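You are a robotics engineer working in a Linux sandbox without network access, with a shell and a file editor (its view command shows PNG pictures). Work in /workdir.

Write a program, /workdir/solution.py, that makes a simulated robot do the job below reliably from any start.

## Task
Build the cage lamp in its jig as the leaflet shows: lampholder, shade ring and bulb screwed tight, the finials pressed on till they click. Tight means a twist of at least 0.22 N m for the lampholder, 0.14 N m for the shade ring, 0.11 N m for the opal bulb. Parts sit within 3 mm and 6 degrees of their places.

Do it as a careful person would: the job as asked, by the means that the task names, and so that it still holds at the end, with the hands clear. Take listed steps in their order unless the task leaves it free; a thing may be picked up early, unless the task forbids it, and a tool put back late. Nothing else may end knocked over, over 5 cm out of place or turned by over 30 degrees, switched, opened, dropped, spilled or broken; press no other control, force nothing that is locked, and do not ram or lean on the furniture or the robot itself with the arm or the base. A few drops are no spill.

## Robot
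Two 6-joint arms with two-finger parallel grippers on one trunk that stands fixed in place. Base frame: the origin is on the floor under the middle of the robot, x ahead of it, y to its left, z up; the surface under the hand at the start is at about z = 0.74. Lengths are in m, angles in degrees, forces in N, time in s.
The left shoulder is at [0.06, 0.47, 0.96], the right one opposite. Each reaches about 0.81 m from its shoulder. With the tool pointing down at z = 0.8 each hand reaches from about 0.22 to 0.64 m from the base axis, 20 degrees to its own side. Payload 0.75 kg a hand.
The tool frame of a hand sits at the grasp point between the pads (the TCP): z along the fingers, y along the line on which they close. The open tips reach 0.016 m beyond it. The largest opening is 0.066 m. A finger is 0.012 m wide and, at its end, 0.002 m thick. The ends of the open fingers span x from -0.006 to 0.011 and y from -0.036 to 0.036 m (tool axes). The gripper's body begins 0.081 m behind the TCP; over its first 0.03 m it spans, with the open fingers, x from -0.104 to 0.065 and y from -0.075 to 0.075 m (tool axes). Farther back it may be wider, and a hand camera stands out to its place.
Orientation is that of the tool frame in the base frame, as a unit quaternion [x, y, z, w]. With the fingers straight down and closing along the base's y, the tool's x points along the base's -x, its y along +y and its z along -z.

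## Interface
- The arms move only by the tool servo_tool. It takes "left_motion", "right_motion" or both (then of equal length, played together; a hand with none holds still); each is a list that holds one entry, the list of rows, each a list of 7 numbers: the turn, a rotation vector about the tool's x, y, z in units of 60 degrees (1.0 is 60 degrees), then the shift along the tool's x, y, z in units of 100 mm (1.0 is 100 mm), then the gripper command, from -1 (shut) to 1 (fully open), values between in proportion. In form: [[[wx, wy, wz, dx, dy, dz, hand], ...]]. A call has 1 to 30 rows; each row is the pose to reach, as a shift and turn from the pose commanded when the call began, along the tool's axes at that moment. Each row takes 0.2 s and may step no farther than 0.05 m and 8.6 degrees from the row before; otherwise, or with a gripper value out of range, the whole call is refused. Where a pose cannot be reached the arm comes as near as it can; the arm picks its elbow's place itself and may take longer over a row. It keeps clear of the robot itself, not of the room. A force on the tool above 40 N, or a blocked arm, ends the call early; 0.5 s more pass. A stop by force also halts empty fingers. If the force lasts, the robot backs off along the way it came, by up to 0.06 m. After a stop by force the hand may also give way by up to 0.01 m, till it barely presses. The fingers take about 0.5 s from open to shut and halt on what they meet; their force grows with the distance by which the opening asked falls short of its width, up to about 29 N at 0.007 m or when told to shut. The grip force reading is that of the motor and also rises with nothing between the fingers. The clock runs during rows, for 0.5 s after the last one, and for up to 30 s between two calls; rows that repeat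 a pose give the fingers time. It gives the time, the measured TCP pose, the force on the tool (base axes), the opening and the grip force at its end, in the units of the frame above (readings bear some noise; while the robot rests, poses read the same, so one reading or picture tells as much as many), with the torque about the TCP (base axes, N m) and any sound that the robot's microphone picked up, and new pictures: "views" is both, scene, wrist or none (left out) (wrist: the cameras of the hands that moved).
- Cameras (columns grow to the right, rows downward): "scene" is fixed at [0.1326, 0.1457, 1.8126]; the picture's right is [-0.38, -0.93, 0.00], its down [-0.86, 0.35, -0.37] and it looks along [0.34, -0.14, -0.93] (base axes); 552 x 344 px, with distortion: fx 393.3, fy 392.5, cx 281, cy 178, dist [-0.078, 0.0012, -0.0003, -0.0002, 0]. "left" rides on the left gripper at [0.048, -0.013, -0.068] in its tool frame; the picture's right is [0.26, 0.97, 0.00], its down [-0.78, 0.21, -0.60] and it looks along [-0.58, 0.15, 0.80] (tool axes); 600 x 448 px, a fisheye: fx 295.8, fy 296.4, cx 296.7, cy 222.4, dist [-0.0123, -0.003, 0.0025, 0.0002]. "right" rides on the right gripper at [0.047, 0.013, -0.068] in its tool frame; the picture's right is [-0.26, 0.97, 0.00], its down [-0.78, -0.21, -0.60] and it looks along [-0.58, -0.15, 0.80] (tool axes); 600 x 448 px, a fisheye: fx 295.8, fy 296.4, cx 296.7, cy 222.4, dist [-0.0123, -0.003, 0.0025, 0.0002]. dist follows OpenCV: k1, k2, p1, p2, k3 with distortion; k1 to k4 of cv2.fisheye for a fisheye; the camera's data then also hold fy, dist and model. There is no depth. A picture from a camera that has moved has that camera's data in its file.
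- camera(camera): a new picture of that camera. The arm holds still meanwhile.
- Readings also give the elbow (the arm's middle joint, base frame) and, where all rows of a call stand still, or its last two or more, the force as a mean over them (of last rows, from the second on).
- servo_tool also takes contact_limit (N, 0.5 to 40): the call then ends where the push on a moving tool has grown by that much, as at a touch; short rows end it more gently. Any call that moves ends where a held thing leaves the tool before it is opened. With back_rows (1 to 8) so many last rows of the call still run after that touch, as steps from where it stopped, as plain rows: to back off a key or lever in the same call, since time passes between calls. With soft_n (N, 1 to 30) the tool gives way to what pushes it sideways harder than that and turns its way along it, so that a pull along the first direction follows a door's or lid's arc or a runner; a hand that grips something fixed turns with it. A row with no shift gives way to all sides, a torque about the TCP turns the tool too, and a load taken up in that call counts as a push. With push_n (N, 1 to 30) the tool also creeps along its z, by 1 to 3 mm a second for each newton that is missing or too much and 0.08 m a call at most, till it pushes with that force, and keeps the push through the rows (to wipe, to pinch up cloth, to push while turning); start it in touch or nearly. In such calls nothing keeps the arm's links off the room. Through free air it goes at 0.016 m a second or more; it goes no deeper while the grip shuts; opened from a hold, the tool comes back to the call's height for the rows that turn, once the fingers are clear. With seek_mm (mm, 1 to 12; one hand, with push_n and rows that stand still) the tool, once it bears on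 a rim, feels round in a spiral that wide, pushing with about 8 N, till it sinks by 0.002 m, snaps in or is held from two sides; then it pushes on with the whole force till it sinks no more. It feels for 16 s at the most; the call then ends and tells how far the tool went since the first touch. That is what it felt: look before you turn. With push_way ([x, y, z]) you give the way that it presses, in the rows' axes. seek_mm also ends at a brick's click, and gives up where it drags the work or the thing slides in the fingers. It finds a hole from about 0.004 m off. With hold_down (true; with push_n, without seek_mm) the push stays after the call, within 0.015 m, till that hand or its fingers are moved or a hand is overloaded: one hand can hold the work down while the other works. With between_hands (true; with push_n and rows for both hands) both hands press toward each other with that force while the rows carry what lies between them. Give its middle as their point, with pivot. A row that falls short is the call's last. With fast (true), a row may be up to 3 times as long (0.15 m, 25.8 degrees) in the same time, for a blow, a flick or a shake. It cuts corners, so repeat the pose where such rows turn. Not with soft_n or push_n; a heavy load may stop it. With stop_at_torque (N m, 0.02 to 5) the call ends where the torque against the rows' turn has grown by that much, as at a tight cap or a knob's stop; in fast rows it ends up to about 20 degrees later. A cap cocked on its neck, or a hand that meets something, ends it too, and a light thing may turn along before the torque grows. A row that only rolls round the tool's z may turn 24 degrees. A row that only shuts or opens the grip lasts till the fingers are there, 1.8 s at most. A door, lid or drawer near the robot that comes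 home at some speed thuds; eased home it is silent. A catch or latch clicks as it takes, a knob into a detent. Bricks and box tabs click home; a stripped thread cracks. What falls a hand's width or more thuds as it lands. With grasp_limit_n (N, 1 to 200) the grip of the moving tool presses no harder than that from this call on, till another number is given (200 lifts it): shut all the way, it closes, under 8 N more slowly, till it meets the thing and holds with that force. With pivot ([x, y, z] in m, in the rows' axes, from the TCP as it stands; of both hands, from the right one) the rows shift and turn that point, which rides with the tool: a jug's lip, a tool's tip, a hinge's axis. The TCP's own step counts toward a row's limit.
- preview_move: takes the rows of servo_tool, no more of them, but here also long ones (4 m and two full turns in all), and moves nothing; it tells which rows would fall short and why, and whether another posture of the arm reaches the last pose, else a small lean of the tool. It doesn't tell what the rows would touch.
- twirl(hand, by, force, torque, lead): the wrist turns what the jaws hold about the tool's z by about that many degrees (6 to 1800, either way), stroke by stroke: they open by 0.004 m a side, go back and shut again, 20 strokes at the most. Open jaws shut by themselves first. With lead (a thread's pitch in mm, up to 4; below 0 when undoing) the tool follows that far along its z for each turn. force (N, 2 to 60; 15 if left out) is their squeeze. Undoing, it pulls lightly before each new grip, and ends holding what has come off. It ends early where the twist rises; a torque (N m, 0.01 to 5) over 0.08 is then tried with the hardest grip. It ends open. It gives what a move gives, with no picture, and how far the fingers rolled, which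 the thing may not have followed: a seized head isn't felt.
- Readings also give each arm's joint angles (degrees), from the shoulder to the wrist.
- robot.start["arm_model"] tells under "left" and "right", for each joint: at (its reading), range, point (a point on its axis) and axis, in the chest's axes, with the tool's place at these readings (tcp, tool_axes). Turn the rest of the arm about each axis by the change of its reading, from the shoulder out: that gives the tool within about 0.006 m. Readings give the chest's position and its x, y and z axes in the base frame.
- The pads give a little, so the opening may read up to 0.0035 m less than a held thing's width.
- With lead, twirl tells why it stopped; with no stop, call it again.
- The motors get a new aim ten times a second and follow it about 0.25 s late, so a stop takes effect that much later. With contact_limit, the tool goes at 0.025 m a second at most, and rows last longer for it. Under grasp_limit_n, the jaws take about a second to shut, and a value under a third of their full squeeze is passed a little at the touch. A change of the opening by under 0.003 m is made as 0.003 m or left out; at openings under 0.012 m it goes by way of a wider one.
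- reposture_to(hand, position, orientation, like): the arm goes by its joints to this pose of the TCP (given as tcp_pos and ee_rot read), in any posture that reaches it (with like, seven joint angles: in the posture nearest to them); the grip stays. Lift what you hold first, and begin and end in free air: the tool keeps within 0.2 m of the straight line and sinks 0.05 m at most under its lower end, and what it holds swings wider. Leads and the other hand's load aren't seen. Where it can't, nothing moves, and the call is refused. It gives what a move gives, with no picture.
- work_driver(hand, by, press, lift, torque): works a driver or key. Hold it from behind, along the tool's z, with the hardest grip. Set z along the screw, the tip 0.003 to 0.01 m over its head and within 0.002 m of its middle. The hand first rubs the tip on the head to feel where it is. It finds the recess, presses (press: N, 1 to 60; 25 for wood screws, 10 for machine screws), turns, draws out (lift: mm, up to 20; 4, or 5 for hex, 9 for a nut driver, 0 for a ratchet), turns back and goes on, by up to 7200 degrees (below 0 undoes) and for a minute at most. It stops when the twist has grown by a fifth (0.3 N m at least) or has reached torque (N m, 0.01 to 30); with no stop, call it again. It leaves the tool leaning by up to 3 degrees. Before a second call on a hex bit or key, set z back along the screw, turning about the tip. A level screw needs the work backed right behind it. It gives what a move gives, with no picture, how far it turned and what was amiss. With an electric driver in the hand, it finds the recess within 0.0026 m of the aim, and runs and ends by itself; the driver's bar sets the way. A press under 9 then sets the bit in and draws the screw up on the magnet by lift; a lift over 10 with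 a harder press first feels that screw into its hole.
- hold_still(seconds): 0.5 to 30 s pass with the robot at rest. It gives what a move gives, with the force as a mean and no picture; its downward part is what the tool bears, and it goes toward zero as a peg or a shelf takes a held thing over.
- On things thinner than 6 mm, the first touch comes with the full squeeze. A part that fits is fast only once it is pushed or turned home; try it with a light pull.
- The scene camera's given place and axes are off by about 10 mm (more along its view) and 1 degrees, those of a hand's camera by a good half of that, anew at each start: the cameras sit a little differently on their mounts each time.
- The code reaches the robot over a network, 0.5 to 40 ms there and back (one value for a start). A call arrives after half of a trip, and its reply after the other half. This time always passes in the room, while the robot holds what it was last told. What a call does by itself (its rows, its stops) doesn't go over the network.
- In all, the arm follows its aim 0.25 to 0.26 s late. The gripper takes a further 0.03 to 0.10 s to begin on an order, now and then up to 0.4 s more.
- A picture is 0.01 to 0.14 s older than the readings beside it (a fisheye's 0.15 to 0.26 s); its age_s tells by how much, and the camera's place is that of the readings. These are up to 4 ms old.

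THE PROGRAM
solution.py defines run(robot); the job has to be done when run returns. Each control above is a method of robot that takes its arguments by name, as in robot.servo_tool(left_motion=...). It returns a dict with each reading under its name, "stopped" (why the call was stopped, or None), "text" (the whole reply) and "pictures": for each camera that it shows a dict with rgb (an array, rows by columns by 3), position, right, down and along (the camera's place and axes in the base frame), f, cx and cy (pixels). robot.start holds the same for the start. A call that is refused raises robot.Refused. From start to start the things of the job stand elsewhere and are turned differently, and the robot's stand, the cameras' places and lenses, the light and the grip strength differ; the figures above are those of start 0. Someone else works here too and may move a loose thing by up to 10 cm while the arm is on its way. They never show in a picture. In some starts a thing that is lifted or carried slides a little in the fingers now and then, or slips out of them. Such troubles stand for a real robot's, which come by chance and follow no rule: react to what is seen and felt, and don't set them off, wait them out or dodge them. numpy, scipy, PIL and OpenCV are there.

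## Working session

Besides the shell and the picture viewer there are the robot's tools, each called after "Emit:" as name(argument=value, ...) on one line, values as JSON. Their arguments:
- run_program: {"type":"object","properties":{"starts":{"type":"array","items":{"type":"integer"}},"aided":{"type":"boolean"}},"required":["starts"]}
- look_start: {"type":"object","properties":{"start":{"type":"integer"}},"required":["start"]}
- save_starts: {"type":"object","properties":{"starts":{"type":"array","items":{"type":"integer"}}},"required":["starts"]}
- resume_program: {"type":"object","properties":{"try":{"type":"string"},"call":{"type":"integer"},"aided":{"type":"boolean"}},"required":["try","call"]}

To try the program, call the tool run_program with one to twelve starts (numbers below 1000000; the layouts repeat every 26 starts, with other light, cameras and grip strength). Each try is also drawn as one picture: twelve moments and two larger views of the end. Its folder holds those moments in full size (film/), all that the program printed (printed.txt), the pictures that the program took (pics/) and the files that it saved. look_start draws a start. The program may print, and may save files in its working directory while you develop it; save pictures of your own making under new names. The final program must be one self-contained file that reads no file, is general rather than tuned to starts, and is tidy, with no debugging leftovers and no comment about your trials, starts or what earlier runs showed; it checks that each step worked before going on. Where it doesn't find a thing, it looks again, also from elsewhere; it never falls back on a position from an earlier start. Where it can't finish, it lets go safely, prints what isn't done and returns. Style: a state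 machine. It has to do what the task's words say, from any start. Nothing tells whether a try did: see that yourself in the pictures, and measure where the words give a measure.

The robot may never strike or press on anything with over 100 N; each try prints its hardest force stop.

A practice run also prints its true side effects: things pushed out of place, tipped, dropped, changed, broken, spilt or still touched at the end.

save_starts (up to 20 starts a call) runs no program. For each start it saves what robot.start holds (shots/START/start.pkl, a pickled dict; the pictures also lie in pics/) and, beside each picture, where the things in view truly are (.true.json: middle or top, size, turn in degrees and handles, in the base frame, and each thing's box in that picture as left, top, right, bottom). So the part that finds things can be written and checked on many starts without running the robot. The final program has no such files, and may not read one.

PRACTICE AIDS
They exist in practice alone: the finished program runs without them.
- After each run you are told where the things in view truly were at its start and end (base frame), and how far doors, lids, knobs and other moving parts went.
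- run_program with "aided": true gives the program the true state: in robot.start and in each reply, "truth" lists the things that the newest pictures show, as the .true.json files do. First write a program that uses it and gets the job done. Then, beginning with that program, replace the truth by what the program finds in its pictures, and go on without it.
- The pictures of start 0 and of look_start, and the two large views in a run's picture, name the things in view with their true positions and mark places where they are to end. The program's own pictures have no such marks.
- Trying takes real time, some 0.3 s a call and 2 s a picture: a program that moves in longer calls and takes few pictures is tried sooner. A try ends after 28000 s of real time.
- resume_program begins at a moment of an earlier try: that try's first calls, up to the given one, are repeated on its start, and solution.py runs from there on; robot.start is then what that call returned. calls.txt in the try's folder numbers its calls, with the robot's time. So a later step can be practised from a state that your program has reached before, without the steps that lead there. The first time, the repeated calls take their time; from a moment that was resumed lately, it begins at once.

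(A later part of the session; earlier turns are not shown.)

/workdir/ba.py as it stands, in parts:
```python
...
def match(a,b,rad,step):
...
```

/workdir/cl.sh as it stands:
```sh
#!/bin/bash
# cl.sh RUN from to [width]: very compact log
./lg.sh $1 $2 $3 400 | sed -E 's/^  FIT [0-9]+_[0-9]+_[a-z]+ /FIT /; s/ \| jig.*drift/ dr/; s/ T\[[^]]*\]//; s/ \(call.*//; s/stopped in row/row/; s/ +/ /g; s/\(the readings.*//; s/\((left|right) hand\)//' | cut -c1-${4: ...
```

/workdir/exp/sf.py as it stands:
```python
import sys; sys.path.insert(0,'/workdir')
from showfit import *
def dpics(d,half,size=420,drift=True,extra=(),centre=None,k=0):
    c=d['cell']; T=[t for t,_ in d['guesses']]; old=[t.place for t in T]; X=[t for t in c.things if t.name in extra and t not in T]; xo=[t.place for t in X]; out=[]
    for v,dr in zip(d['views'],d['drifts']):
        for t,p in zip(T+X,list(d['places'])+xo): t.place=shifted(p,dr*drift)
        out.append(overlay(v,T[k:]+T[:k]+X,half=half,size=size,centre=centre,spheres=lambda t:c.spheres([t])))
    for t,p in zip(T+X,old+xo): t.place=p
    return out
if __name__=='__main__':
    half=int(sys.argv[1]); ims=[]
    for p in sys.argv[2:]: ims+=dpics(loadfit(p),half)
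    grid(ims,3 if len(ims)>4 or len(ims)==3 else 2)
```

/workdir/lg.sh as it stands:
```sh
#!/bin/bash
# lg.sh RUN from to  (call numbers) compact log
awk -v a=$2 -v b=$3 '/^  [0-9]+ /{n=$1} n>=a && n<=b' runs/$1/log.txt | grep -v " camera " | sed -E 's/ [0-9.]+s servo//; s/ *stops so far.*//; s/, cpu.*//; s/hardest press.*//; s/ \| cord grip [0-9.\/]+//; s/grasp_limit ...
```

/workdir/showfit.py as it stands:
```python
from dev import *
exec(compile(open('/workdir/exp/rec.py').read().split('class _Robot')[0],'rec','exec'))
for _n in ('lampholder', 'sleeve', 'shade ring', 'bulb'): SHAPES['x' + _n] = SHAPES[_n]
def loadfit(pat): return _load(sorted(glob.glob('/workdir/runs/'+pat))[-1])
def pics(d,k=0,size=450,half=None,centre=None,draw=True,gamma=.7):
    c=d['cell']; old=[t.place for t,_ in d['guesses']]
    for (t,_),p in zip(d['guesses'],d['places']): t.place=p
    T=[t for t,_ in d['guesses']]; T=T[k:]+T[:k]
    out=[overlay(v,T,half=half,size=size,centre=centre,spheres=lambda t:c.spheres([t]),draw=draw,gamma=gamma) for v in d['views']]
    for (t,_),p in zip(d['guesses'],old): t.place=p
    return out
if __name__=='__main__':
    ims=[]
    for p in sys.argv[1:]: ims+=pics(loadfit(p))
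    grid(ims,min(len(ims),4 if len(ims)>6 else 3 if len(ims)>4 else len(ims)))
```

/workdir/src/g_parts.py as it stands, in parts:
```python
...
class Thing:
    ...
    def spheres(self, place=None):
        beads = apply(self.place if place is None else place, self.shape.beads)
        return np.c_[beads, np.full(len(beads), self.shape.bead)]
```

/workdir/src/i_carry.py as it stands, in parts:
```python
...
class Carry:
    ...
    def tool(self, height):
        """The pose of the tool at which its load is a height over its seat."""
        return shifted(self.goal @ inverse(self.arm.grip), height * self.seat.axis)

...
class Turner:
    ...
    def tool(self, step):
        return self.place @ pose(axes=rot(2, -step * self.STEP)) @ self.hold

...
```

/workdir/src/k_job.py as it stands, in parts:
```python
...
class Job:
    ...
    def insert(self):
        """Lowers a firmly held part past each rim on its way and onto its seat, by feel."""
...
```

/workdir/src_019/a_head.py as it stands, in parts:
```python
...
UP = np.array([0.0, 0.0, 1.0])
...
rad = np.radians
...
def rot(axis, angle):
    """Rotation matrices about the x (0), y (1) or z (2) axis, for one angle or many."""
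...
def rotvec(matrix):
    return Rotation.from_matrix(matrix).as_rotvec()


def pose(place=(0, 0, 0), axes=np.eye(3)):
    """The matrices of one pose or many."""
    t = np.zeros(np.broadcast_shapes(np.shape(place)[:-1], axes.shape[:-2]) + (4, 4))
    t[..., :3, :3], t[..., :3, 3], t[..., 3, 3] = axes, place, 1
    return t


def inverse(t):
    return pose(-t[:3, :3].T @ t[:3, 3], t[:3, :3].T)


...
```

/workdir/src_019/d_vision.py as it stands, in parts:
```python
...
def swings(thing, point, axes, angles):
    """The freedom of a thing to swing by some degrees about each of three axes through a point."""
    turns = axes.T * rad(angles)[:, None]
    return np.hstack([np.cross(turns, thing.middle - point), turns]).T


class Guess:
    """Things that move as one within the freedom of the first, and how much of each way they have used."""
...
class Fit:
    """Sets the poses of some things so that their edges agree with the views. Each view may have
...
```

```bash
cd /workdir; ./cl.sh 019_start50 358 600 130 | cut -c1-900; ls runs/019_start50/fit | awk -F_ '$1>=358 && $1<=600' | tr '\n' ' '
```

```text
 358 r8 w65.8 F[4 5 1] CHOOSE
PLAN bulb right cost 3.4 lean 32>73 + bulb left cost 0.0 lean 80>36
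FETCH bulb 359 r28 hold[1.4 0.5 -51.0][0.0 0.1 0.2] w65.8 F[-4 1 -1] FIT 1 bulb 0.83/153 d[-0.2 0.5 0.7][-0.1 0.9 -0.7] drift [0.0 0.0 -0.1] GRASP bulb 361 r11 hold[-0.2 -0.6 -0.5][0.1 -0.1 -0.4] w65.8 F[-0 -1 0] 362 r1 hold[-1.3 -1.5 -0.5][0.4 -0.3 -0.3] w52.1 F[5 -2 1] 363 r8 seat[285.3 -609.2 -261.1][-46.4 51.3 -117.8] w52.3 F[-1 0 -1] BRING bulb 364 r17 seat[246.2 -219.9 -117.5][-28.8 15.2 -52.0] w52.3 F[-11 -5 -1] 365 r16 seat[-1.0 0.0 -2.0][-0.4 -0.1 0.1] w52.3 F[-2 -3 -3]
FETCH bulb 366 l17 hold[108.8 -66.7 -84.8][7.2 9.0 -48.1] w66.0 F[-3 5 -6] 367 l16 hold[-0.4 -1.9 -48.4][-0.1 -0.0 0.1] w66.0 F[0 -1 0] FIT 2 bulb 0.42/278 d[-2.6 4.1 -3.7][0.8 1.2 0.6] drift [-0.6 2.5 -0.2 -0.2 -0.6 -1.4] GRASP bulb 370 l9 hold[0.3 -0.7 0.8][-0.2 0.2 0.1] w66.0 F[0 -1 -1] 371 l1 hold[0.4 0.9 1.0][-0.4 0.0 0.4] w50.7 F[0 0 -0] 372 r1 w66.0 F[-0 0 -1] 373 r7 w66.0 F[5 6 2] BRING bulb 374 r17 w66.0 F[7 5 2] 375 r17 w66.0 F[1 -0 1] 376 l30 seat[0.5 0.1 33.5][0.5 -0.0 0.0] w50.5 F[4 -7 0]
ALIGN bulb 378 r16 w66.0 F[3 2 3] FIT 2 bulb 0.30/324 d[6.6 -6.2 -0.5][-3.9 -4.3 -0.0] dr [0.1 1.0 1.0 0.0 0.5 -0.6]
SETBACK the bulb is not seen in the hand
RECOVER bulb BRING bulb 380 r16 w66.0 F[3 0 2] 381 l4 seat[-0.1 -0.0 34.5][0.3 0.2 -0.1] w50.5 F[4 -8 0]
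ALIGN bulb 383 r21 w66.0 F[3 3 -1] FIT 2 bulb 0.36/320 d[2.4 -4.0 1.1][-2.4 -1.2 0.0] dr [0.7 0.4 -0.2 -0.5 0.4 0.2]
SETBACK the bulb is not seen in the hand
RECOVER bulb REPLAN bulb BRING bulb 385 r21 w66.0 F[-2 -0 -3] 386 l10 seat[0.2 0.6 36.7][0.2 0.1 0.2] w50.4 F[0 1 -0]
ALIGN bulb 388 r19 w66.0 F[2 1 -1] FIT 2 bulb 0.38/328 d[1.3 -3.9 0.7][-2.3 0.5 0.0] dr [-0.1 1.0 0.3 -0.5 0.5 -0.2] GAUGED seat[1.8 -3.5 37.9][-2.1 0.5 0.3] doubt [-0.26 0.25] INSERT bulb 390 l5 seat[-0.9 1.8 34.1][0.3 0.0 -0.0] w50.4 F[-4 10 -0] 391 l4 seat[-0.4 1.4 36.1][0.2 -0.1 -0.1] w50.4 F[-4 10 -1] 392 l10 seat[3.5 -2.1 27.2][-0.8 -1.0 0.2] w50.4 F[7 -14 6] 393 l29 seat[1.0 -3.6 27.9][-0.0 3.3 -0.2] w50.4 F[9 -20 5] 394 l28 seat[0.8 -4.3 27.6][-1.1 -0.6 -0.2] w50.3 F[6 -16 7] 395 l29 seat[1.3 -1.5 27.7][3.1 -0.5 0.3] w50.4 F[5 -13 3] 396 l29 seat[2.2 -1.7 26.8][-0.8 -0.7 0.1] w50.4 F[6 -15 9] 397 l7 seat[-1.5 -1.1 29.5][-2.7 2.9 0.1] w50.4 F[-3 6 0] 398 l17 seat[2.5 2.3 26.0][0.3 -0.4 0.6] w50.4 F[-7 15 5] 399 l10 seat[2.3 0.1 29.7][-0.6 -4.0 -0.0] w50.4 F[-3 5 -0] 400 l17 seat[0.3 2.0 26.4][0.1 0.1 0.2] w50.2 F[-7 14 4] 401 l17 seat[0.2 1.9 29.6][3.1 2.4 0.2] w50.2 F[4 -8 1] 402
SETBACK the bulb did not go in
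RECOVER bulb 403 l6 seat[0.8 0.6 35.8][-0.3 0.2 0.3] w50.2 F[1 -3 0] REPLAN bulb BRING bulb 404 l17 seat[1.4 0.5 36.8][0.1 -0.1 -0.1] w50.2 F[5 -9 1]
ALIGN bulb 406 r10 w66.0 F[1 2 -3] FIT 2 bulb 0.41/310 d[-9.0 2.6 -0.2][5.3 4.9 0.0] dr [0.2 0.5 0.7 -0.2 0.7 -0.2] GAUGED seat[-7.3 3.1 36.5][5.3 5.0 -1.7] doubt [-0.06 0.51] 408 r27 w66.0 F[1 3 0] FIT 3 bulb 0.51/445 d[-2.8 -7.6 1.9][-8.7 3.9 1.1] dr [0.8 -0.4 0.2 -0.1 0.8 -0.4 0.9 -0.4 -0.4] GAUGED seat[-10.3 -4.4 38.5][-3.4 8.7 -1.2] doubt [-0.12 0.26] INSERT bulb 410 l10 seat[-0.4 0.3 35.0][-0.0 -0.1 -0.0] w50.3 F[1 -2 0] 411 l8 seat[-0.0 0.4 18.9][0.1 -0.1 -0.1] w50.3 F[1 -4 -0] 412 l6 seat[1.7 -1.8 13.7][-0.7 -0.5 -0.1] w50.2 F[-2 4 -1] SCREW bulb 413 l1 hold[0.4 -0.1 0.3][-7.3 -0.9 5.9] w66.0 F[3 -5 3] 414 l9 hold[1.4 -5.8 -48.9][-7.2 -0.9 5.8] w66.0 F[2 -4 1] 415 l25 hold[74.7 468.2 -174.5][10.4 35.4 14.6] w66.0 F[-2 -1 -0] 416 r28 w66.0 F[10 10 4] 417 r10 w66.0 F[-6 -5 -4] TIGHTEN bulb 418 r1 w49.2 F[-1 -1 0] 419 r21 stop_at_torque=0.08 w49.2 F[-9 -11 1] 420 r1 w66.0 F[-7 -9 -2
SETBACK the right arm row 5 : the torque grew by the amount asked; 450 r1 w49.2 F[11 12 5] 451 r1 w49.2 F[12 12 4] 452 r1 w49.2 F[10 9 3] 453 r1 w49.2 F[1 0 -4] 454 r1 w49.2 F[10 12 4] 455 r1 w49.2 F[11 9 3] 456 r1 w49.2 F[4 5 -3] 457 r1 w49.2 F[11 12 3] 458 r1 w49.2 F[11 12 4] 459 r1 w49.2 F[1 2 -4] 460 r1 w49.2 F[12 11 4] 461 r1 w49.2 F[5 5 -1] 462 r1 w49.2 F[8 8 -1] 463 r1 w49.2 F[11 11 5] 464 r1 w49.2 F[2 3 -2] 465 r1 w49.2 F[11 12 4] 466 r1 w49.2 F[0 2 -4] 467 r1 w49.2 F[10 11 4] 468 r1 w49.2 F[11 12 4] 469 r1 w49.2 F[-2 -2 -5] 470 r1 w49.2 F[9 11 4] 471 r1 w49.2 F[11 12 5] 472 r1 w66.0 F[3 3 -0] LEAVE bulb 473 r1 w66.0 F[3 3 -1] 474 r7 w66.0 F[7 8 2] CHOOSE
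PLAN rib left cost 3.0 lean 62>38 + rib right cost 0.0 lean 33>35
FETCH rib 475 l16 hold[37.4 145.9 -95.0][-17.1 -32.9 41.2] w22.8 F[-9 -0 -2] 476 l15 hold[1.1 -2.9 -51.7][0.5 -0.3 0.5] w22.8 F[4 1 -3] FIT 1 rib 0.83/115 d[-0.1 -0.3 -0.1][-1.2 -0.1 -1.9] drift [-0.1 0.1 -0.0] GRASP rib 478 l9 hold[0.4 -3.5 -1.0][0.5 0.1 0.5] w22.8 F[3 0 -3] 479 l4 hold[3.7 -2.8 -2.7][0.8 0.2 1.1] w22.8 F[-2 -0 -1] 480 l4 hold[0.5 -1.8 -1.3][0.2 -0.1 0.2] w22.8 F[-3 -1 -2] 481 l4 hold[2.6 -1.9 -2.6][0.5 -0.0 0.7] w22.8 F[4 2 -2] 482 l1 hold[3.0 -0.7 -2.3][-0.1 -0.0 0.4] w5.1 F[-3 1 1] 483 l7 seat[278.6 432.2 -108.5][-25.2 -7.8 -52.8] w5.0 F[1 0 -1] BRING rib 484 l25 seat[269.6 372.4 -28.3][5.9 -33.0 -117.8] w4.9 F[8 -1 -3] 485 l25 seat[214.7 124.6 -18.4][-12.9 44.3 102.8] w4.9 F[8 -11 -1] 486 l25 seat[3.7 1.1 -4.6][0.5 -0.4 0.1] w4.9 F[-1 -4 1]
FETCH rib 487 r23 hold[-0.9 -0.6 -51.3][0.1 -0.1 0.1] w22.0 F[2 4 -1] FIT 2 rib 0.49/164 d[-2.0 2.4 0.6][1.7 0.8 0.1] drift [-0.4 -0.2 -0.3 -0.4 0.6 0.7] GRASP rib 490 r11 hold[0.8 0.2 -0.5][-0.0 0.1 -0.0] w22.0 F[0 -0 -0] 491 r1 hold[0.2 0.5 -0.6][-0.1 0.1 -0.0] w0.0 F[-2 -1 -2]
SETBACK the fingers missed the rib
RECOVER rib 492 r1 hold[0.4 -0.0 -0.7][0.0 0.2 -0.2] w22.0 F[0 0 -3] 493 r9 hold[-0.8 0.8 -50.9][0.0 0.1 -0.5] w22.0 F[2 4 2]
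FETCH rib 494 r4 hold[-1.4 -1.0 -50.4][0.4 -0.4 0.1] w22.0 F[2 2 1] FIT 2 rib 0.48/173 d[-1.5 4.5 2.0][3.5 1.9 -2.2] drift [-0.2 0.3 1.0 0.4 -0.5 -0.6] GRASP rib 497 r11 hold[-1.0 0.1 -0.1][-0.1 -0.0 -0.0] w22.0 F[1 1 -2] 498 r1 hold[-1.4 -0.4 -0.2][0.2 0.0 -0.2] w0.0 F[2 2 -0]
SETBACK the fingers missed the rib
RECOVER rib 499 r1 hold[-1.5 0.7 -0.2][-0.2 0.0 -0.1] w22.0 F[3 5 4] 500 r9 hold[-1.1 0.3 -51.1][0.0 0.1 -0.2] w22.0 F[-2 -1 -3] REPLAN rib BRING rib 501 l11 seat[1.2 0.7 -4.7][0.6 -0.2 0.0] w4.9 F[2 -5 -2]
FETCH rib 502 r21 hold[-0.6 0.7 -51.2][0.2 0.1 -0.4] w22.0 F[4 5 3] FIT 2 rib 0.42/221 d[5.7 -7.2 -6.7][-2.4 -4.3 3.5] drift [-0.6 -0.7 -0.1 0.6 0.2 -0.7] GRASP rib 505 r9 hold[1.7 -1.6 1.3][0.2 0.3 0.0] w22.0 F[0 1 0] 506 r4 hold[1.1 -1.6 1.1][0.4 0.0 -0.0] w22.0 F[-5 -5 -3] 507 r4 hold[-0.0 0.3 -0.3][0.1 -0.2 -0.2] w22.0 F[7 6 3] 508 r1 hold[1.0 1.0 -0.4][-0.1 0.3 -0.2] w1.1 F[2 1 1]
SETBACK the fingers missed the rib
RECOVER rib 509 r1 hold[1.0 0.9 -0.6][-0.1 0.3 -0.2] w22.1 F[2 2 2] 510 r7 hold[0.9 -3.0 -49.6][0.5 0.4 -0.3] w22.1 F[7 5 3] REPLAN rib BRING rib 511 l20 seat[1.6 2.5 -4.6][0.6 -0.3 0.2] w4.9 F[0 3 -3]
FETCH rib 512 r10 hold[-0.2 -2.7 -48.8][0.1 0.1 -0.0] w22.1 F[4 4 1] FIT 2 rib 0.41/177 d[-3.3 0.7 -0.3][0.1 0.6 -0.1] drift [0.1 -1.0 -0.7 -0.6 1.2 0.6] GRASP rib 515 r9 hold[-0.1 -0.0 -0.6][0.2 -0.0 0.0] w22.1 F[1 0 1] 516 r1 hold[-0.6 -0.3 -0.5][0.1 0.1 0.0] w1.1 F[-0 1 -0]
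SETBACK the fingers missed the rib
RECOVER rib 517 r1 hold[-0.5 -0.3 -0.5][0.1 0.1 0.0] w22.1 F[0 1 -0] 518 r8 hold[-0.7 -2.2 -48.9][0.2 0.3 0.3] w22.1 F[1 2 -1] REPLAN rib BRING rib 519 l17 seat[1.4 2.5 -2.5][0.3 -0.2 0.2] w4.9 F[0 2 -1]
FETCH rib 520 r15 hold[0.4 0.2 -50.9][0.2 0.2 -0.1] w22.1 F[0 -1 -2] FIT 2 rib 0.41/174 d[-2.6 1.1 -0.0][-0.8 0.7 -1.3] drift [0.7 -0.6 -0.7 -0.8 1.0 0.5] GRASP rib 523 r9 hold[0.7 -0.4 -0.1][0.1 0.1 -0.0] w22.1 F[-2 -4 -5] 524 r1 hold[0.7 -0.6 -0.0][0.2 0.1 -0.0] w4.0 F[0 -1 0] 525 l1 w22.9 F[0 2 -0] 526 l8 w22.9 F[-4 -12 4] BRING rib 527 r21 seat[1.5 1.5 41.0][0.6 -0.5 -0.2] w4.0 F[-4 -6 0]
ALIGN rib 529 l16 w65.7 F[1 -2 4] 530 l15 w65.7 F[-2 4 -2] FIT 2 rib 0.42/302 d[-1.7 2.9 -6.5][1.6 0.1 1.0] dr [-0.4 -1.2 0.0 -0.2 0.2 0.4] GAUGED seat[-1.4 5.2 34.5][2.4 -0.3 1.8] doubt [-0.45 1.17] 532 l18 w65.7 F[0 -2 -1] FIT 3 rib 0.84/490 d[-4.7 -0.5 -13.2][0.8 0.3 1.6] dr [-1.3 -1.0 0.7 -0.2 -0.3 0.0 0.7 -0.0 0.6] GAUGED seat[-4.8 1.8 21.4][1.9 -0.7 2.3] doubt [-0.31 0.38] 534 l15 w65.7 F[-0 1 -2] FIT 4 rib 0.85/622 d[-0.9 1.4 0.0][0.7 0.3 1.5] dr [-1.3 -1.2 1.0 -0.1 -0.2 0.1 0.8 -0.1 0.6 1.0 0.4 0.6] GAUGED seat[-4.9 1.9 21.3][1.9 -0.7 2.3] doubt [-0.27 0.31] PROBE rib 536 r10 seat[-2.5 -1.7 32.0][-0.1 0.4 -0.2] w4.0 F[-10 -12 0] 537 r4 seat[-1.7 -0.9 32.1][-0.1 0.2 -0.2] w4.0 F[-1 -1 -0] 538 r4 seat[-2.5 -0.8 28.3][-0.1 0.3 -0.2] w4.0 F[3 3 2] 539 r4 seat[-2.6 -0.6 30.0][0.0 0.4 -0.2] w4.0 F[5 6 3] 540 r11 seat[1.6 1.0 19.5][0.5 -0.4 0.2] w4.0 F[5 5 4] BACK_OFF rib 541 r7 seat[-1
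ALIGN rib 544 l17 w65.7 F[7 -10 -2] 545 l16 w65.7 F[-0 0 -3] FIT 2 rib 0.87/311 d[-5.3 -1.6 1.5][-0.4 1.9 0.7] dr [-2.1 -0.5 1.0 0.3 -0.9 0.8] GAUGED seat[-8.5 -3.7 33.8][-1.4 2.7 0.1] doubt [-0.33 0.99] 547 l21 w65.7 F[-1 1 -3] FIT 3 rib 0.87/426 d[-0.4 1.5 0.4][0.4 0.2 0.8] dr [-2.1 -1.2 0.3 0.3 -1.7 0.2 0.1 -0.2 0.3] GAUGED seat[-8.5 -2.8 34.7][-1.6 2.4 0.1] doubt [-0.33 0.47] 549 l12 w65.7 F[-1 4 -3] FIT 4 rib 0.87/578 d[-0.3 0.9 -0.1][0.4 0.2 0.5] dr [-2.2 -0.5 0.3 0.3 -1.6 0.3 0.2 -0.2 0.3 0.8 0.2 0.6] GAUGED seat[-8.4 -2.9 34.6][-1.5 2.5 -0.2] doubt [-0.28 0.33] PROBE rib 551 r28 seat[2.0 3.5 19.7][-2.6 0.0 -0.0] w4.0 F[12 15 6] 552 r27 seat[2.8 1.6 19.5][0.5 -0.1 0.0] w4.0 F[5 6 5] BACK_OFF rib 553 r7 seat[0.0 1.3 26.2][0.3 0.5 0.3] w4.0 F[8 9 3] 554 r7 seat[-2.8 1.3 32.0][-0.0 1.1 0.5] w4.0 F[9 10 3]
ALIGN rib 556 l22 w65.7 F[3 -2 -1] FIT 2 rib 0.86/234 d[-4.5 -3.9 1.7][-1.1 1.6 0.8] dr [-2.0 -1.0 0.9 0.6 -0.7 0.3] GAUGED seat[-7.0 -3.9 33.6][-1.7 2.5 0.4] doubt [-0.57 1.24] 558 l20 w65.7 F[-3 1 -2] FIT 3 rib 0.81/381 d[0.6 -0.5 -0.3][-0.2 -0.1 0.5] dr [-2.0 -1.1 1.0 0.6 -0.8 0.3 -0.4 -1.0 0.5] GAUGED seat[-7.3 -3.3 33.6][-1.6 2.4 0.3] doubt [-0.15 0.52] 560 l20 w65.7 F[-6 8 0] 561 l19 w65.7 F[2 -5 -1] FIT 4 rib 0.82/495 d[0.0 0.5 0.3][-0.2 -0.1 0.7] dr [-1.6 -2.3 0.4 0.7 -1.0 0.2 -0.2 -1.5 0.2 3.3 -0.4 3.0] GAUGED seat[-7.3 -2.6 34.1][-1.6 2.5 0.3] doubt [-0.19 0.28] PROBE rib 563 r9 seat[-4.2 0.2 23.7][-0.4 0.6 -0.1] w4.0 F[3 4 0] 564 r4 seat[-2.3 1.6 27.7][-0.1 0.3 -0.1] w4.0 F[6 8 2] 565 r4 seat[-3.0 1.7 28.3][0.0 0.3 -0.1] w4.0 F[6 7 2] 566 r4 seat[-2.9 3.0 29.0][0.3 0.4 -0.1] w4.0 F[7 9 2] 567 r10 seat[0.2 2.9 20.7][0.5 -0.4 0.1] w4.0 F[1 2 1] BACK_OFF rib 568 r6 seat[-2.0 2.4 
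ALIGN rib 570 l24 w65.7 F[4 -2 -1] FIT 2 rib 0.87/306 d[-1.8 -2.7 0.3][-0.7 0.6 0.5] dr [-2.4 -1.2 1.1 -0.0 -1.1 0.7] GAUGED seat[-4.2 -0.3 30.2][0.1 0.5 0.4] doubt [-0.31 0.92] 572 l19 w65.7 F[-7 3 -3] FIT 3 rib 0.85/495 d[0.6 -0.9 0.1][-0.2 -0.1 0.3] dr [-2.3 -1.2 0.6 -0.2 -1.4 0.4 -1.0 -1.0 0.5] GAUGED seat[-4.3 0.5 30.5][0.0 0.4 0.3] doubt [-0.11 0.56] 574 l17 w65.7 F[-6 5 0] 575 l17 w65.7 F[1 -3 -2] FIT 4 rib 0.85/609 d[0.6 -0.2 -0.3][-0.2 -0.2 -0.1] dr [-2.4 -1.6 0.2 -0.0 -1.9 0.0 -0.9 -1.5 0.1 0.5 0.3 0.6] GAUGED seat[-4.1 1.3 31.1][0.2 0.3 -0.0] doubt [-0.18 0.32] PROBE rib 577 r29 seat[4.8 -0.8 19.6][-0.1 3.4 -0.1] w4.0 F[14 14 5] 578 r28 seat[2.7 -1.1 20.2][0.3 -0.4 0.2] w4.0 F[4 4 3] BACK_OFF rib 579 r6 seat[0.0 -1.3 30.9][0.3 -0.0 0.4] w4.0 F[1 2 0]
SETBACK the rib did not go in
RECOVER rib REPLAN rib BRING rib 580 l27 w65.7 F[-1 -0 -1] 581 r4 seat[-1.7 -1.1 33.7][-0.2 0.1 -0.4] w4.0 F[0 2 1]
ALIGN rib 583 l20 w65.7 F[-2 1 -2] FIT 2 rib 0.83/301 d[-3.4 -2.2 -0.2][-0.3 1.0 0.6] dr [-2.2 -0.2 1.7 -0.2 0.3 1.5] GAUGED seat[-4.9 -3.6 33.6][-0.2 1.4 -0.1] doubt [-0.29 0.79] 585 l15 w65.7 F[2 -4 0] FIT 3 rib 0.83/442 d[0.2 1.0 0.6][0.3 -0.0 0.2] dr [-2.3 -1.0 1.1 -0.1 -0.3 0.9 0.5 0.1 1.6] GAUGED seat[-4.9 -2.2 34.3][-0.1 1.3 -0.4] doubt [-0.33 0.56] 587 l28 w65.7 F[1 1 -1] FIT 4 rib 0.82/646 d[0.0 0.6 0.1][0.2 0.0 -0.1] dr [-2.5 -1.0 0.9 -0.2 -0.5 0.6 0.5 -0.0 1.4 -0.5 -1.0 0.8] GAUGED seat[-5.1 -1.8 34.6][-0.3 1.2 -0.6] doubt [-0.15 0.40] PROBE rib 589 r5 seat[-0.6 -1.9 27.5][-0.3 0.1 0.4] w4.0 F[3 3 -0] 590 r4 seat[-1.9 -0.4 29.1][0.0 0.4 0.1] w4.0 F[6 8 2] 591 r4 seat[0.4 -1.5 30.7][-0.1 -0.0 0.0] w4.0 F[7 8 3] 592 r9 seat[-0.3 -1.8 14.9][-0.2 0.0 0.1] w4.0 F[0 0 -1] LOWER rib 593 r6 seat[-1.0 -0.5 4.7][0.1 0.1 0.3] w4.0 F[1 1 -0] 594 r5 seat[-0.2 -2.5 0.0][-0.1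 0.1 -0.4] w4.0 
PLAN rib left cost 3.1 lean 45>56 + rib right cost 0.0 lean 48>47
FETCH rib 
0360_28_bulb.pkl 0369_29_bulb.pkl 0379_30_bulb.pkl 0384_31_bulb.pkl 0389_32_bulb.pkl 0407_33_bulb.pkl 0409_34_bulb.pkl 0477_35_rib.pkl 0489_36_rib.pkl 0496_37_rib.pkl 0504_38_rib.pkl 0514_39_rib.pkl 0522_40_rib.pkl 0531_41_rib.pkl 0533_42_rib.pkl 0535_43_rib.pkl 0546_44_rib.pkl 0548_45_rib.pkl 0550_46_rib.pkl 0557_47_rib.pkl 0559_48_rib.pkl 0562_49_rib.pkl 0571_50_rib.pkl 0573_51_rib.pkl 0576_52_rib.pkl 0584_53_rib.pkl 0586_54_rib.pkl 0588_55_rib.pkl 0596_56_rib.pkl 0600_57_rib.pkl 0600_58_rib.pkl 
```

```bash
cd /workdir; export OMP_NUM_THREADS=1; cat > exp/slip.py <<'E'
import sys; sys.path.insert(0,'/workdir/exp')
from sf import *
def one(c,thing,guess,ways,V,sph,drift=.0016):
    t=Thing(thing.name,guess); fit=Fit([Guess([t],ways)],V,lambda _:sph,drift); return fit.support[t],fit.places[t],fit.seen[t]
def wide(arm,thing,sx,sw,sy=.0015):
    axes=arm.tool[:3,:3]
    return np.hstack([swings(thing,arm.tool[:3,3],axes,(1.5,sw,1.5)),np.vstack([axes*(sx,sy,sx),np.zeros((3,3))])])
def intool(arm,a,b):
    """move from a to b as shift of the point at the pads and turn, tool axes"""
    m=inverse(arm.tool)@b@inverse(a)@arm.tool
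    return np.round(m[:3,3]*1e3,1),np.round(np.degrees(rotvec(m[:3,:3])),1)
if __name__=='__main__':
  for p in sys.argv[1:]:
    d=loadfit(p); c=d['cell']; arm=c.holder; thing=arm.load; V=d['views']; sph=c.spheres([thing]); tool=arm.tool; base=thing.place; R=[]; t0=time.time()
    for x,z,s in product((-20,-10,0,10,20),(-20,-10,0,10,20),(-24,-12,0,12,24)):
        g=tool@pose((x/1e3,0,z/1e3),rot(1,rad(s)))@inverse(tool)@base; t=Thing(thing.name,g)
        R.append(one(c,thing,g,wide(arm,t,.004,5),V,sph)+((x,z,s),))
    R.sort(key=lambda r:-r[0]); print(p,'%.0fs'%(time.time()-t0),'gravity in tool',tool[:3,:3].T@-UP,'axis in tool',tool[:3,:3].T@base[:3,2])
    for r in R[:12]: print('  %.2f/%d'%(r[0],r[2]),*intool(arm,base,r[1]),r[3])
E
python exp/slip.py '019_start50/fit/0369*' '019_start50/fit/0489*' & python exp/slip.py '019_start50/fit/0531*' '019_start58/fit/0822*' > v/o.txt; wait; cat v/o.txt
```

```text
019_start50/fit/0369* 7s gravity in tool [0.87 0.41 0.29] axis in tool [-0.95 -0.    0.31]
  0.67/277 [3.3 0.1 4.6] [  0.4 -14.9   2. ] (0, 10, -12)
  0.67/277 [ 2.5 -0.1  4.6] [  0.4 -14.9   2. ] (-10, 10, -12)
  0.67/277 [4.1 0.2 3.7] [  0.2 -14.9   2. ] (10, 0, -24)
  0.67/277 [3.3 0.1 3.8] [  0.4 -14.9   2. ] (0, 0, -12)
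  0.67/277 [ 2.6 -0.1  3.8] [  0.4 -14.9   2. ] (-10, 0, -12)
  0.67/277 [4.8 0.3 4.7] [  0.4 -14.9   1.9] (20, 10, -12)
  0.67/277 [ 2.6 -0.1  3.9] [  0.2 -14.9   2.1] (-10, 0, -24)
  0.67/277 [3.4 0.  3.8] [  0.2 -14.9   2. ] (0, 0, -24)
  0.66/277 [4.1 0.2 4.6] [  0.4 -14.9   2. ] (10, 10, -12)
  0.66/277 [4.3 0.2 4.5] [  0.2 -14.9   2. ] (10, 10, -24)
  0.66/277 [4.1 0.2 3.9] [  0.4 -14.9   2. ] (10, 0, -12)
  0.66/276 [ 2.7 -0.1  4.7] [  0.2 -14.9   2. ] (-10, 10, -24)
019_start50/fit/0489* 5s gravity in tool [-0.55 -0.29  0.78] axis in tool [ 0.81  0.36 -0.47]
  0.70/178 [-23.4   0.2  13. ] [ 1.7  1.8 -0.1] (-20, 10, 0)
  0.69/175 [-23.6  -0.1  13.9] [1.5 1.7 0. ] (-20, 20, 0)
  0.65/172 [-25.7   0.3  14.6] [1.4 1.6 0. ] (-20, 20, 12)
  0.57/178 [-18.9   0.5  10.8] [1.5 1.6 0.5] (-20, 0, 0)
  0.53/182 [-16.2  -0.1   7.5] [0.8 0.6 0.8] (-20, 0, -12)
  0.52/160 [ 3.1  0.8 -0.7] [ 1.3 -0.9  0.7] (10, 10, 0)
  0.51/168 [ 5.6  0.5 -6.9] [ 3.3 -2.5  0.5] (0, -10, 0)
  0.50/181 [-14.7   0.    9.6] [1.2 1.2 1. ] (-10, 20, 0)
  0.50/180 [-11.1   0.2   7.2] [0.6 0.7 1.3] (-10, 10, 0)
  0.49/174 [-17.1  -0.9   5.9] [-1.1 -1.8  3.2] (-20, 10, -12)
  0.49/165 [-6.   0.2  3. ] [ 2.  -2.1  1.2] (0, 10, 0)
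  0.49/179 [ 7.9  0.7 -7.7] [ 2.9 -2.6  0.1] (10, -10, -12)
019_start50/fit/0531* 7s gravity in tool [ 0.59 -0.01  0.81] axis in tool [-0.58  0.   -0.81]
  0.84/299 [16.2 -0.1 10.5] [-1.2 -0.6 -0.4] (0, 10, 0)
  0.84/299 [18.  -0.2  9.3] [-1.1 -0.6 -0.3] (20, 0, 0)
  0.84/298 [17.  -0.2 10.5] [-1.3 -0.6 -0.3] (10, 10, 0)
  0.84/297 [18.  -0.2 10.3] [-1.2 -0.7 -0.2] (20, 10, -12)
  0.84/299 [17.2 -0.2  9.3] [-1.2 -0.6 -0.2] (10, 0, 0)
  0.84/298 [17.8 -0.2 10.4] [-1.3 -0.6 -0.3] (20, 10, 0)
  0.84/299 [16.9 -0.1 11.4] [-1.3 -0.6 -0.4] (10, 20, 0)
  0.83/299 [17.7 -0.2 11.3] [-1.3 -0.6 -0.3] (20, 20, 0)
  0.82/298 [18.1 -0.2  9. ] [-1.1 -0.6 -0.2] (20, 0, -12)
  0.81/296 [19.1 -0.  11.6] [-0.7 -0.6  0.1] (20, 10, 12)
  0.81/294 [18.3  0.  12.4] [-0.8 -0.6  0. ] (10, 20, -12)
  0.81/297 [18.6 -0.  10.9] [-0.9 -0.6  0.1] (10, 10, -12)
019_start58/fit/0822* 3s gravity in tool [0.42 0.02 0.91] axis in tool [-0.42 -0.01 -0.91]
  0.85/62 [-12.5   0.8 -13.9] [ 0.4  6.1 -0.2] (-20, -10, 12)
  0.83/48 [-10.    0.6 -13.4] [ 0.2  7.1 -0.1] (-10, -10, 12)
  0.82/48 [-10.    0.5 -14.6] [ 0.1  8.6 -0. ] (-10, -20, 12)
  0.81/58 [-13.7   0.8 -13.3] [ 0.  12.   0.1] (-20, -10, 24)
  0.74/76 [-10.9   0.9 -13.4] [ 0.9  1.3 -0.4] (-20, -10, 0)
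  0.74/73 [ -8.3   1.2 -14.6] [ 1.3 -3.3 -0.6] (-10, -20, 0)
  0.74/46 [-10.3   0.6 -14.1] [-0.3 19.6  0.3] (-10, -20, 24)
  0.74/74 [ -7.8   1.  -13.6] [ 1.6 -5.7 -0.6] (-10, -10, -12)
  0.73/76 [ -9.3   0.9 -13.7] [ 1.  -1.1 -0.4] (-10, -10, 0)
  0.73/43 [-11.    0.5 -12.8] [-0.2 18.8  0.2] (-10, -10, 24)
  0.72/62 [ -5.5   1.  -16.3] [ 1.5 -6.8 -0.6] (0, -20, -12)
  0.72/62 [ -5.5   0.9 -15.6] [ 1.3 -4.7 -0.5] (0, -20, 0)
```

```bash
cd /workdir; export OMP_NUM_THREADS=1; cat > exp/slip2.py <<'E'
import sys,re; sys.path.insert(0,'/workdir/exp')
from slip import *
def firsts(name,states=('ALIGN',),pat='01[789]*'):
    for f in sorted(glob.glob('/workdir/runs/%s/log.txt'%pat)):
        st=None
        for l in open(f):
            if re.match('[A-Z]',l): st=l.split()[0]; first=True
            m=re.match(r'  FIT (\S+) (\d) ([a-z ]+) ([\d.]+)/(\d+)',l)
            if m and st in states and first and m[2]=='2':
                first=False
                if m[3]==name: yield f.split('/')[-2]+'/fit/'+m[1]+'.pkl',float(m[4])
if __name__=='__main__':
  for p,s0 in firsts(sys.argv[1]):
    d=loadfit(p); c=d['cell']; arm=c.holder; thing=arm.load; V=d['views']; sph=c.spheres([thing]); tool=arm.tool; base=thing.place; R=[]; t0=time.time()
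    for x,z,s in product((-10,0,10),(-10,0,10),(-24,-12,0,12,24)):
        g=tool@pose((x/1e3,0,z/1e3),rot(1,rad(s)))@inverse(tool)@base; t=Thing(thing.name,g)
        R.append(one(c,thing,g,wide(arm,t,.004,5),V,sph)+((x,z,s),))
    R.sort(key=lambda r:-r[0]); print(p,s0,*intool(arm,base,d['places'][0]),'->',*['%.2f/%d %s %s'%(r[0],r[2],*intool(arm,base,r[1])) for r in R[:1]])
E
python exp/slip2.py bulb
```

```text
018_start35/fit/0272_26_bulb.pkl 0.55 [ 0.7 -1.4  1.4] [0.1 1.4 1.3] -> 0.56/270 [ 0.2 -0.2 -0.2] [-0.   1.5  1.4]
018_start40/fit/0307_26_bulb.pkl 0.48 [-1.7  1.9  0.4] [-0.1 -2.3 -0.3] -> 0.50/293 [-3.   0.4  1.3] [-0.1 -2.4 -0.2]
018_start46/fit/0286_31_bulb.pkl 0.53 [-0.7 -0.1 -1.8] [ 2.7  1.6 -2.3] -> 0.54/308 [-1.4  0.1 -1.8] [ 2.4  2.1 -2.5]
018_start47/fit/0619_25_bulb.pkl 0.45 [ 2.1 -2.1  3. ] [-0.1  0.9  4.1] -> 0.46/268 [ 1.2 -1.5  1.3] [-0.1  1.1  4.1]
019_start42/fit/0807_28_bulb.pkl 0.53 [-0.8 -0.   2.5] [-0.3  1.6  0.9] -> 0.53/260 [-0.4  0.7  2.6] [-0.3  2.1  1. ]
019_start50/fit/0379_30_bulb.pkl 0.3 [-0.5 -0.3  1.2] [ 0.9 -5.7 -0.6] -> 0.36/277 [-1.4  0.3  2.7] [ 1.7 30.6 -1.8]
019_start50/fit/0384_31_bulb.pkl 0.36 [-1.4 -0.1 -0.3] [ 1.1 -2.3 -0.8] -> 0.40/318 [-1.5 -2.1  3.9] [-0.6  2.7  0.6]
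019_start50/fit/0389_32_bulb.pkl 0.38 [-2.2 -0.   0.7] [ 1.9 -0.2 -1.4] -> 0.44/325 [-1.1 -1.2  1.5] [-0.3  0.3  0.2]
019_start50/fit/0407_33_bulb.pkl 0.41 [-2.2 -4.2  2.2] [ 1.8  6.9 -0.9] -> 0.45/317 [ 0.7  0.1 -1.2] [ 3.5  6.1 -2.2]
019_start51/fit/0314_27_bulb.pkl 0.48 [ 1.3 -1.   0.1] [0.3 1.2 0.6] -> 0.48/292 [ 0.8 -0.3  0.9] [0.4 1.3 0.6]
019_start58/fit/0410_27_bulb.pkl 0.61 [ 0.8 -1.3  0. ] [0.1 1.  1.7] -> 0.61/280 [-0.7 -0.9  0.2] [0.2 1.2 1.8]
```

```bash
cd /workdir; export OMP_NUM_THREADS=1; python exp/sf.py 130 '018_start47/fit/0619*' '019_start51/fit/0314*' '019_start50/fit/0379*'
```

```text
(no output)
```

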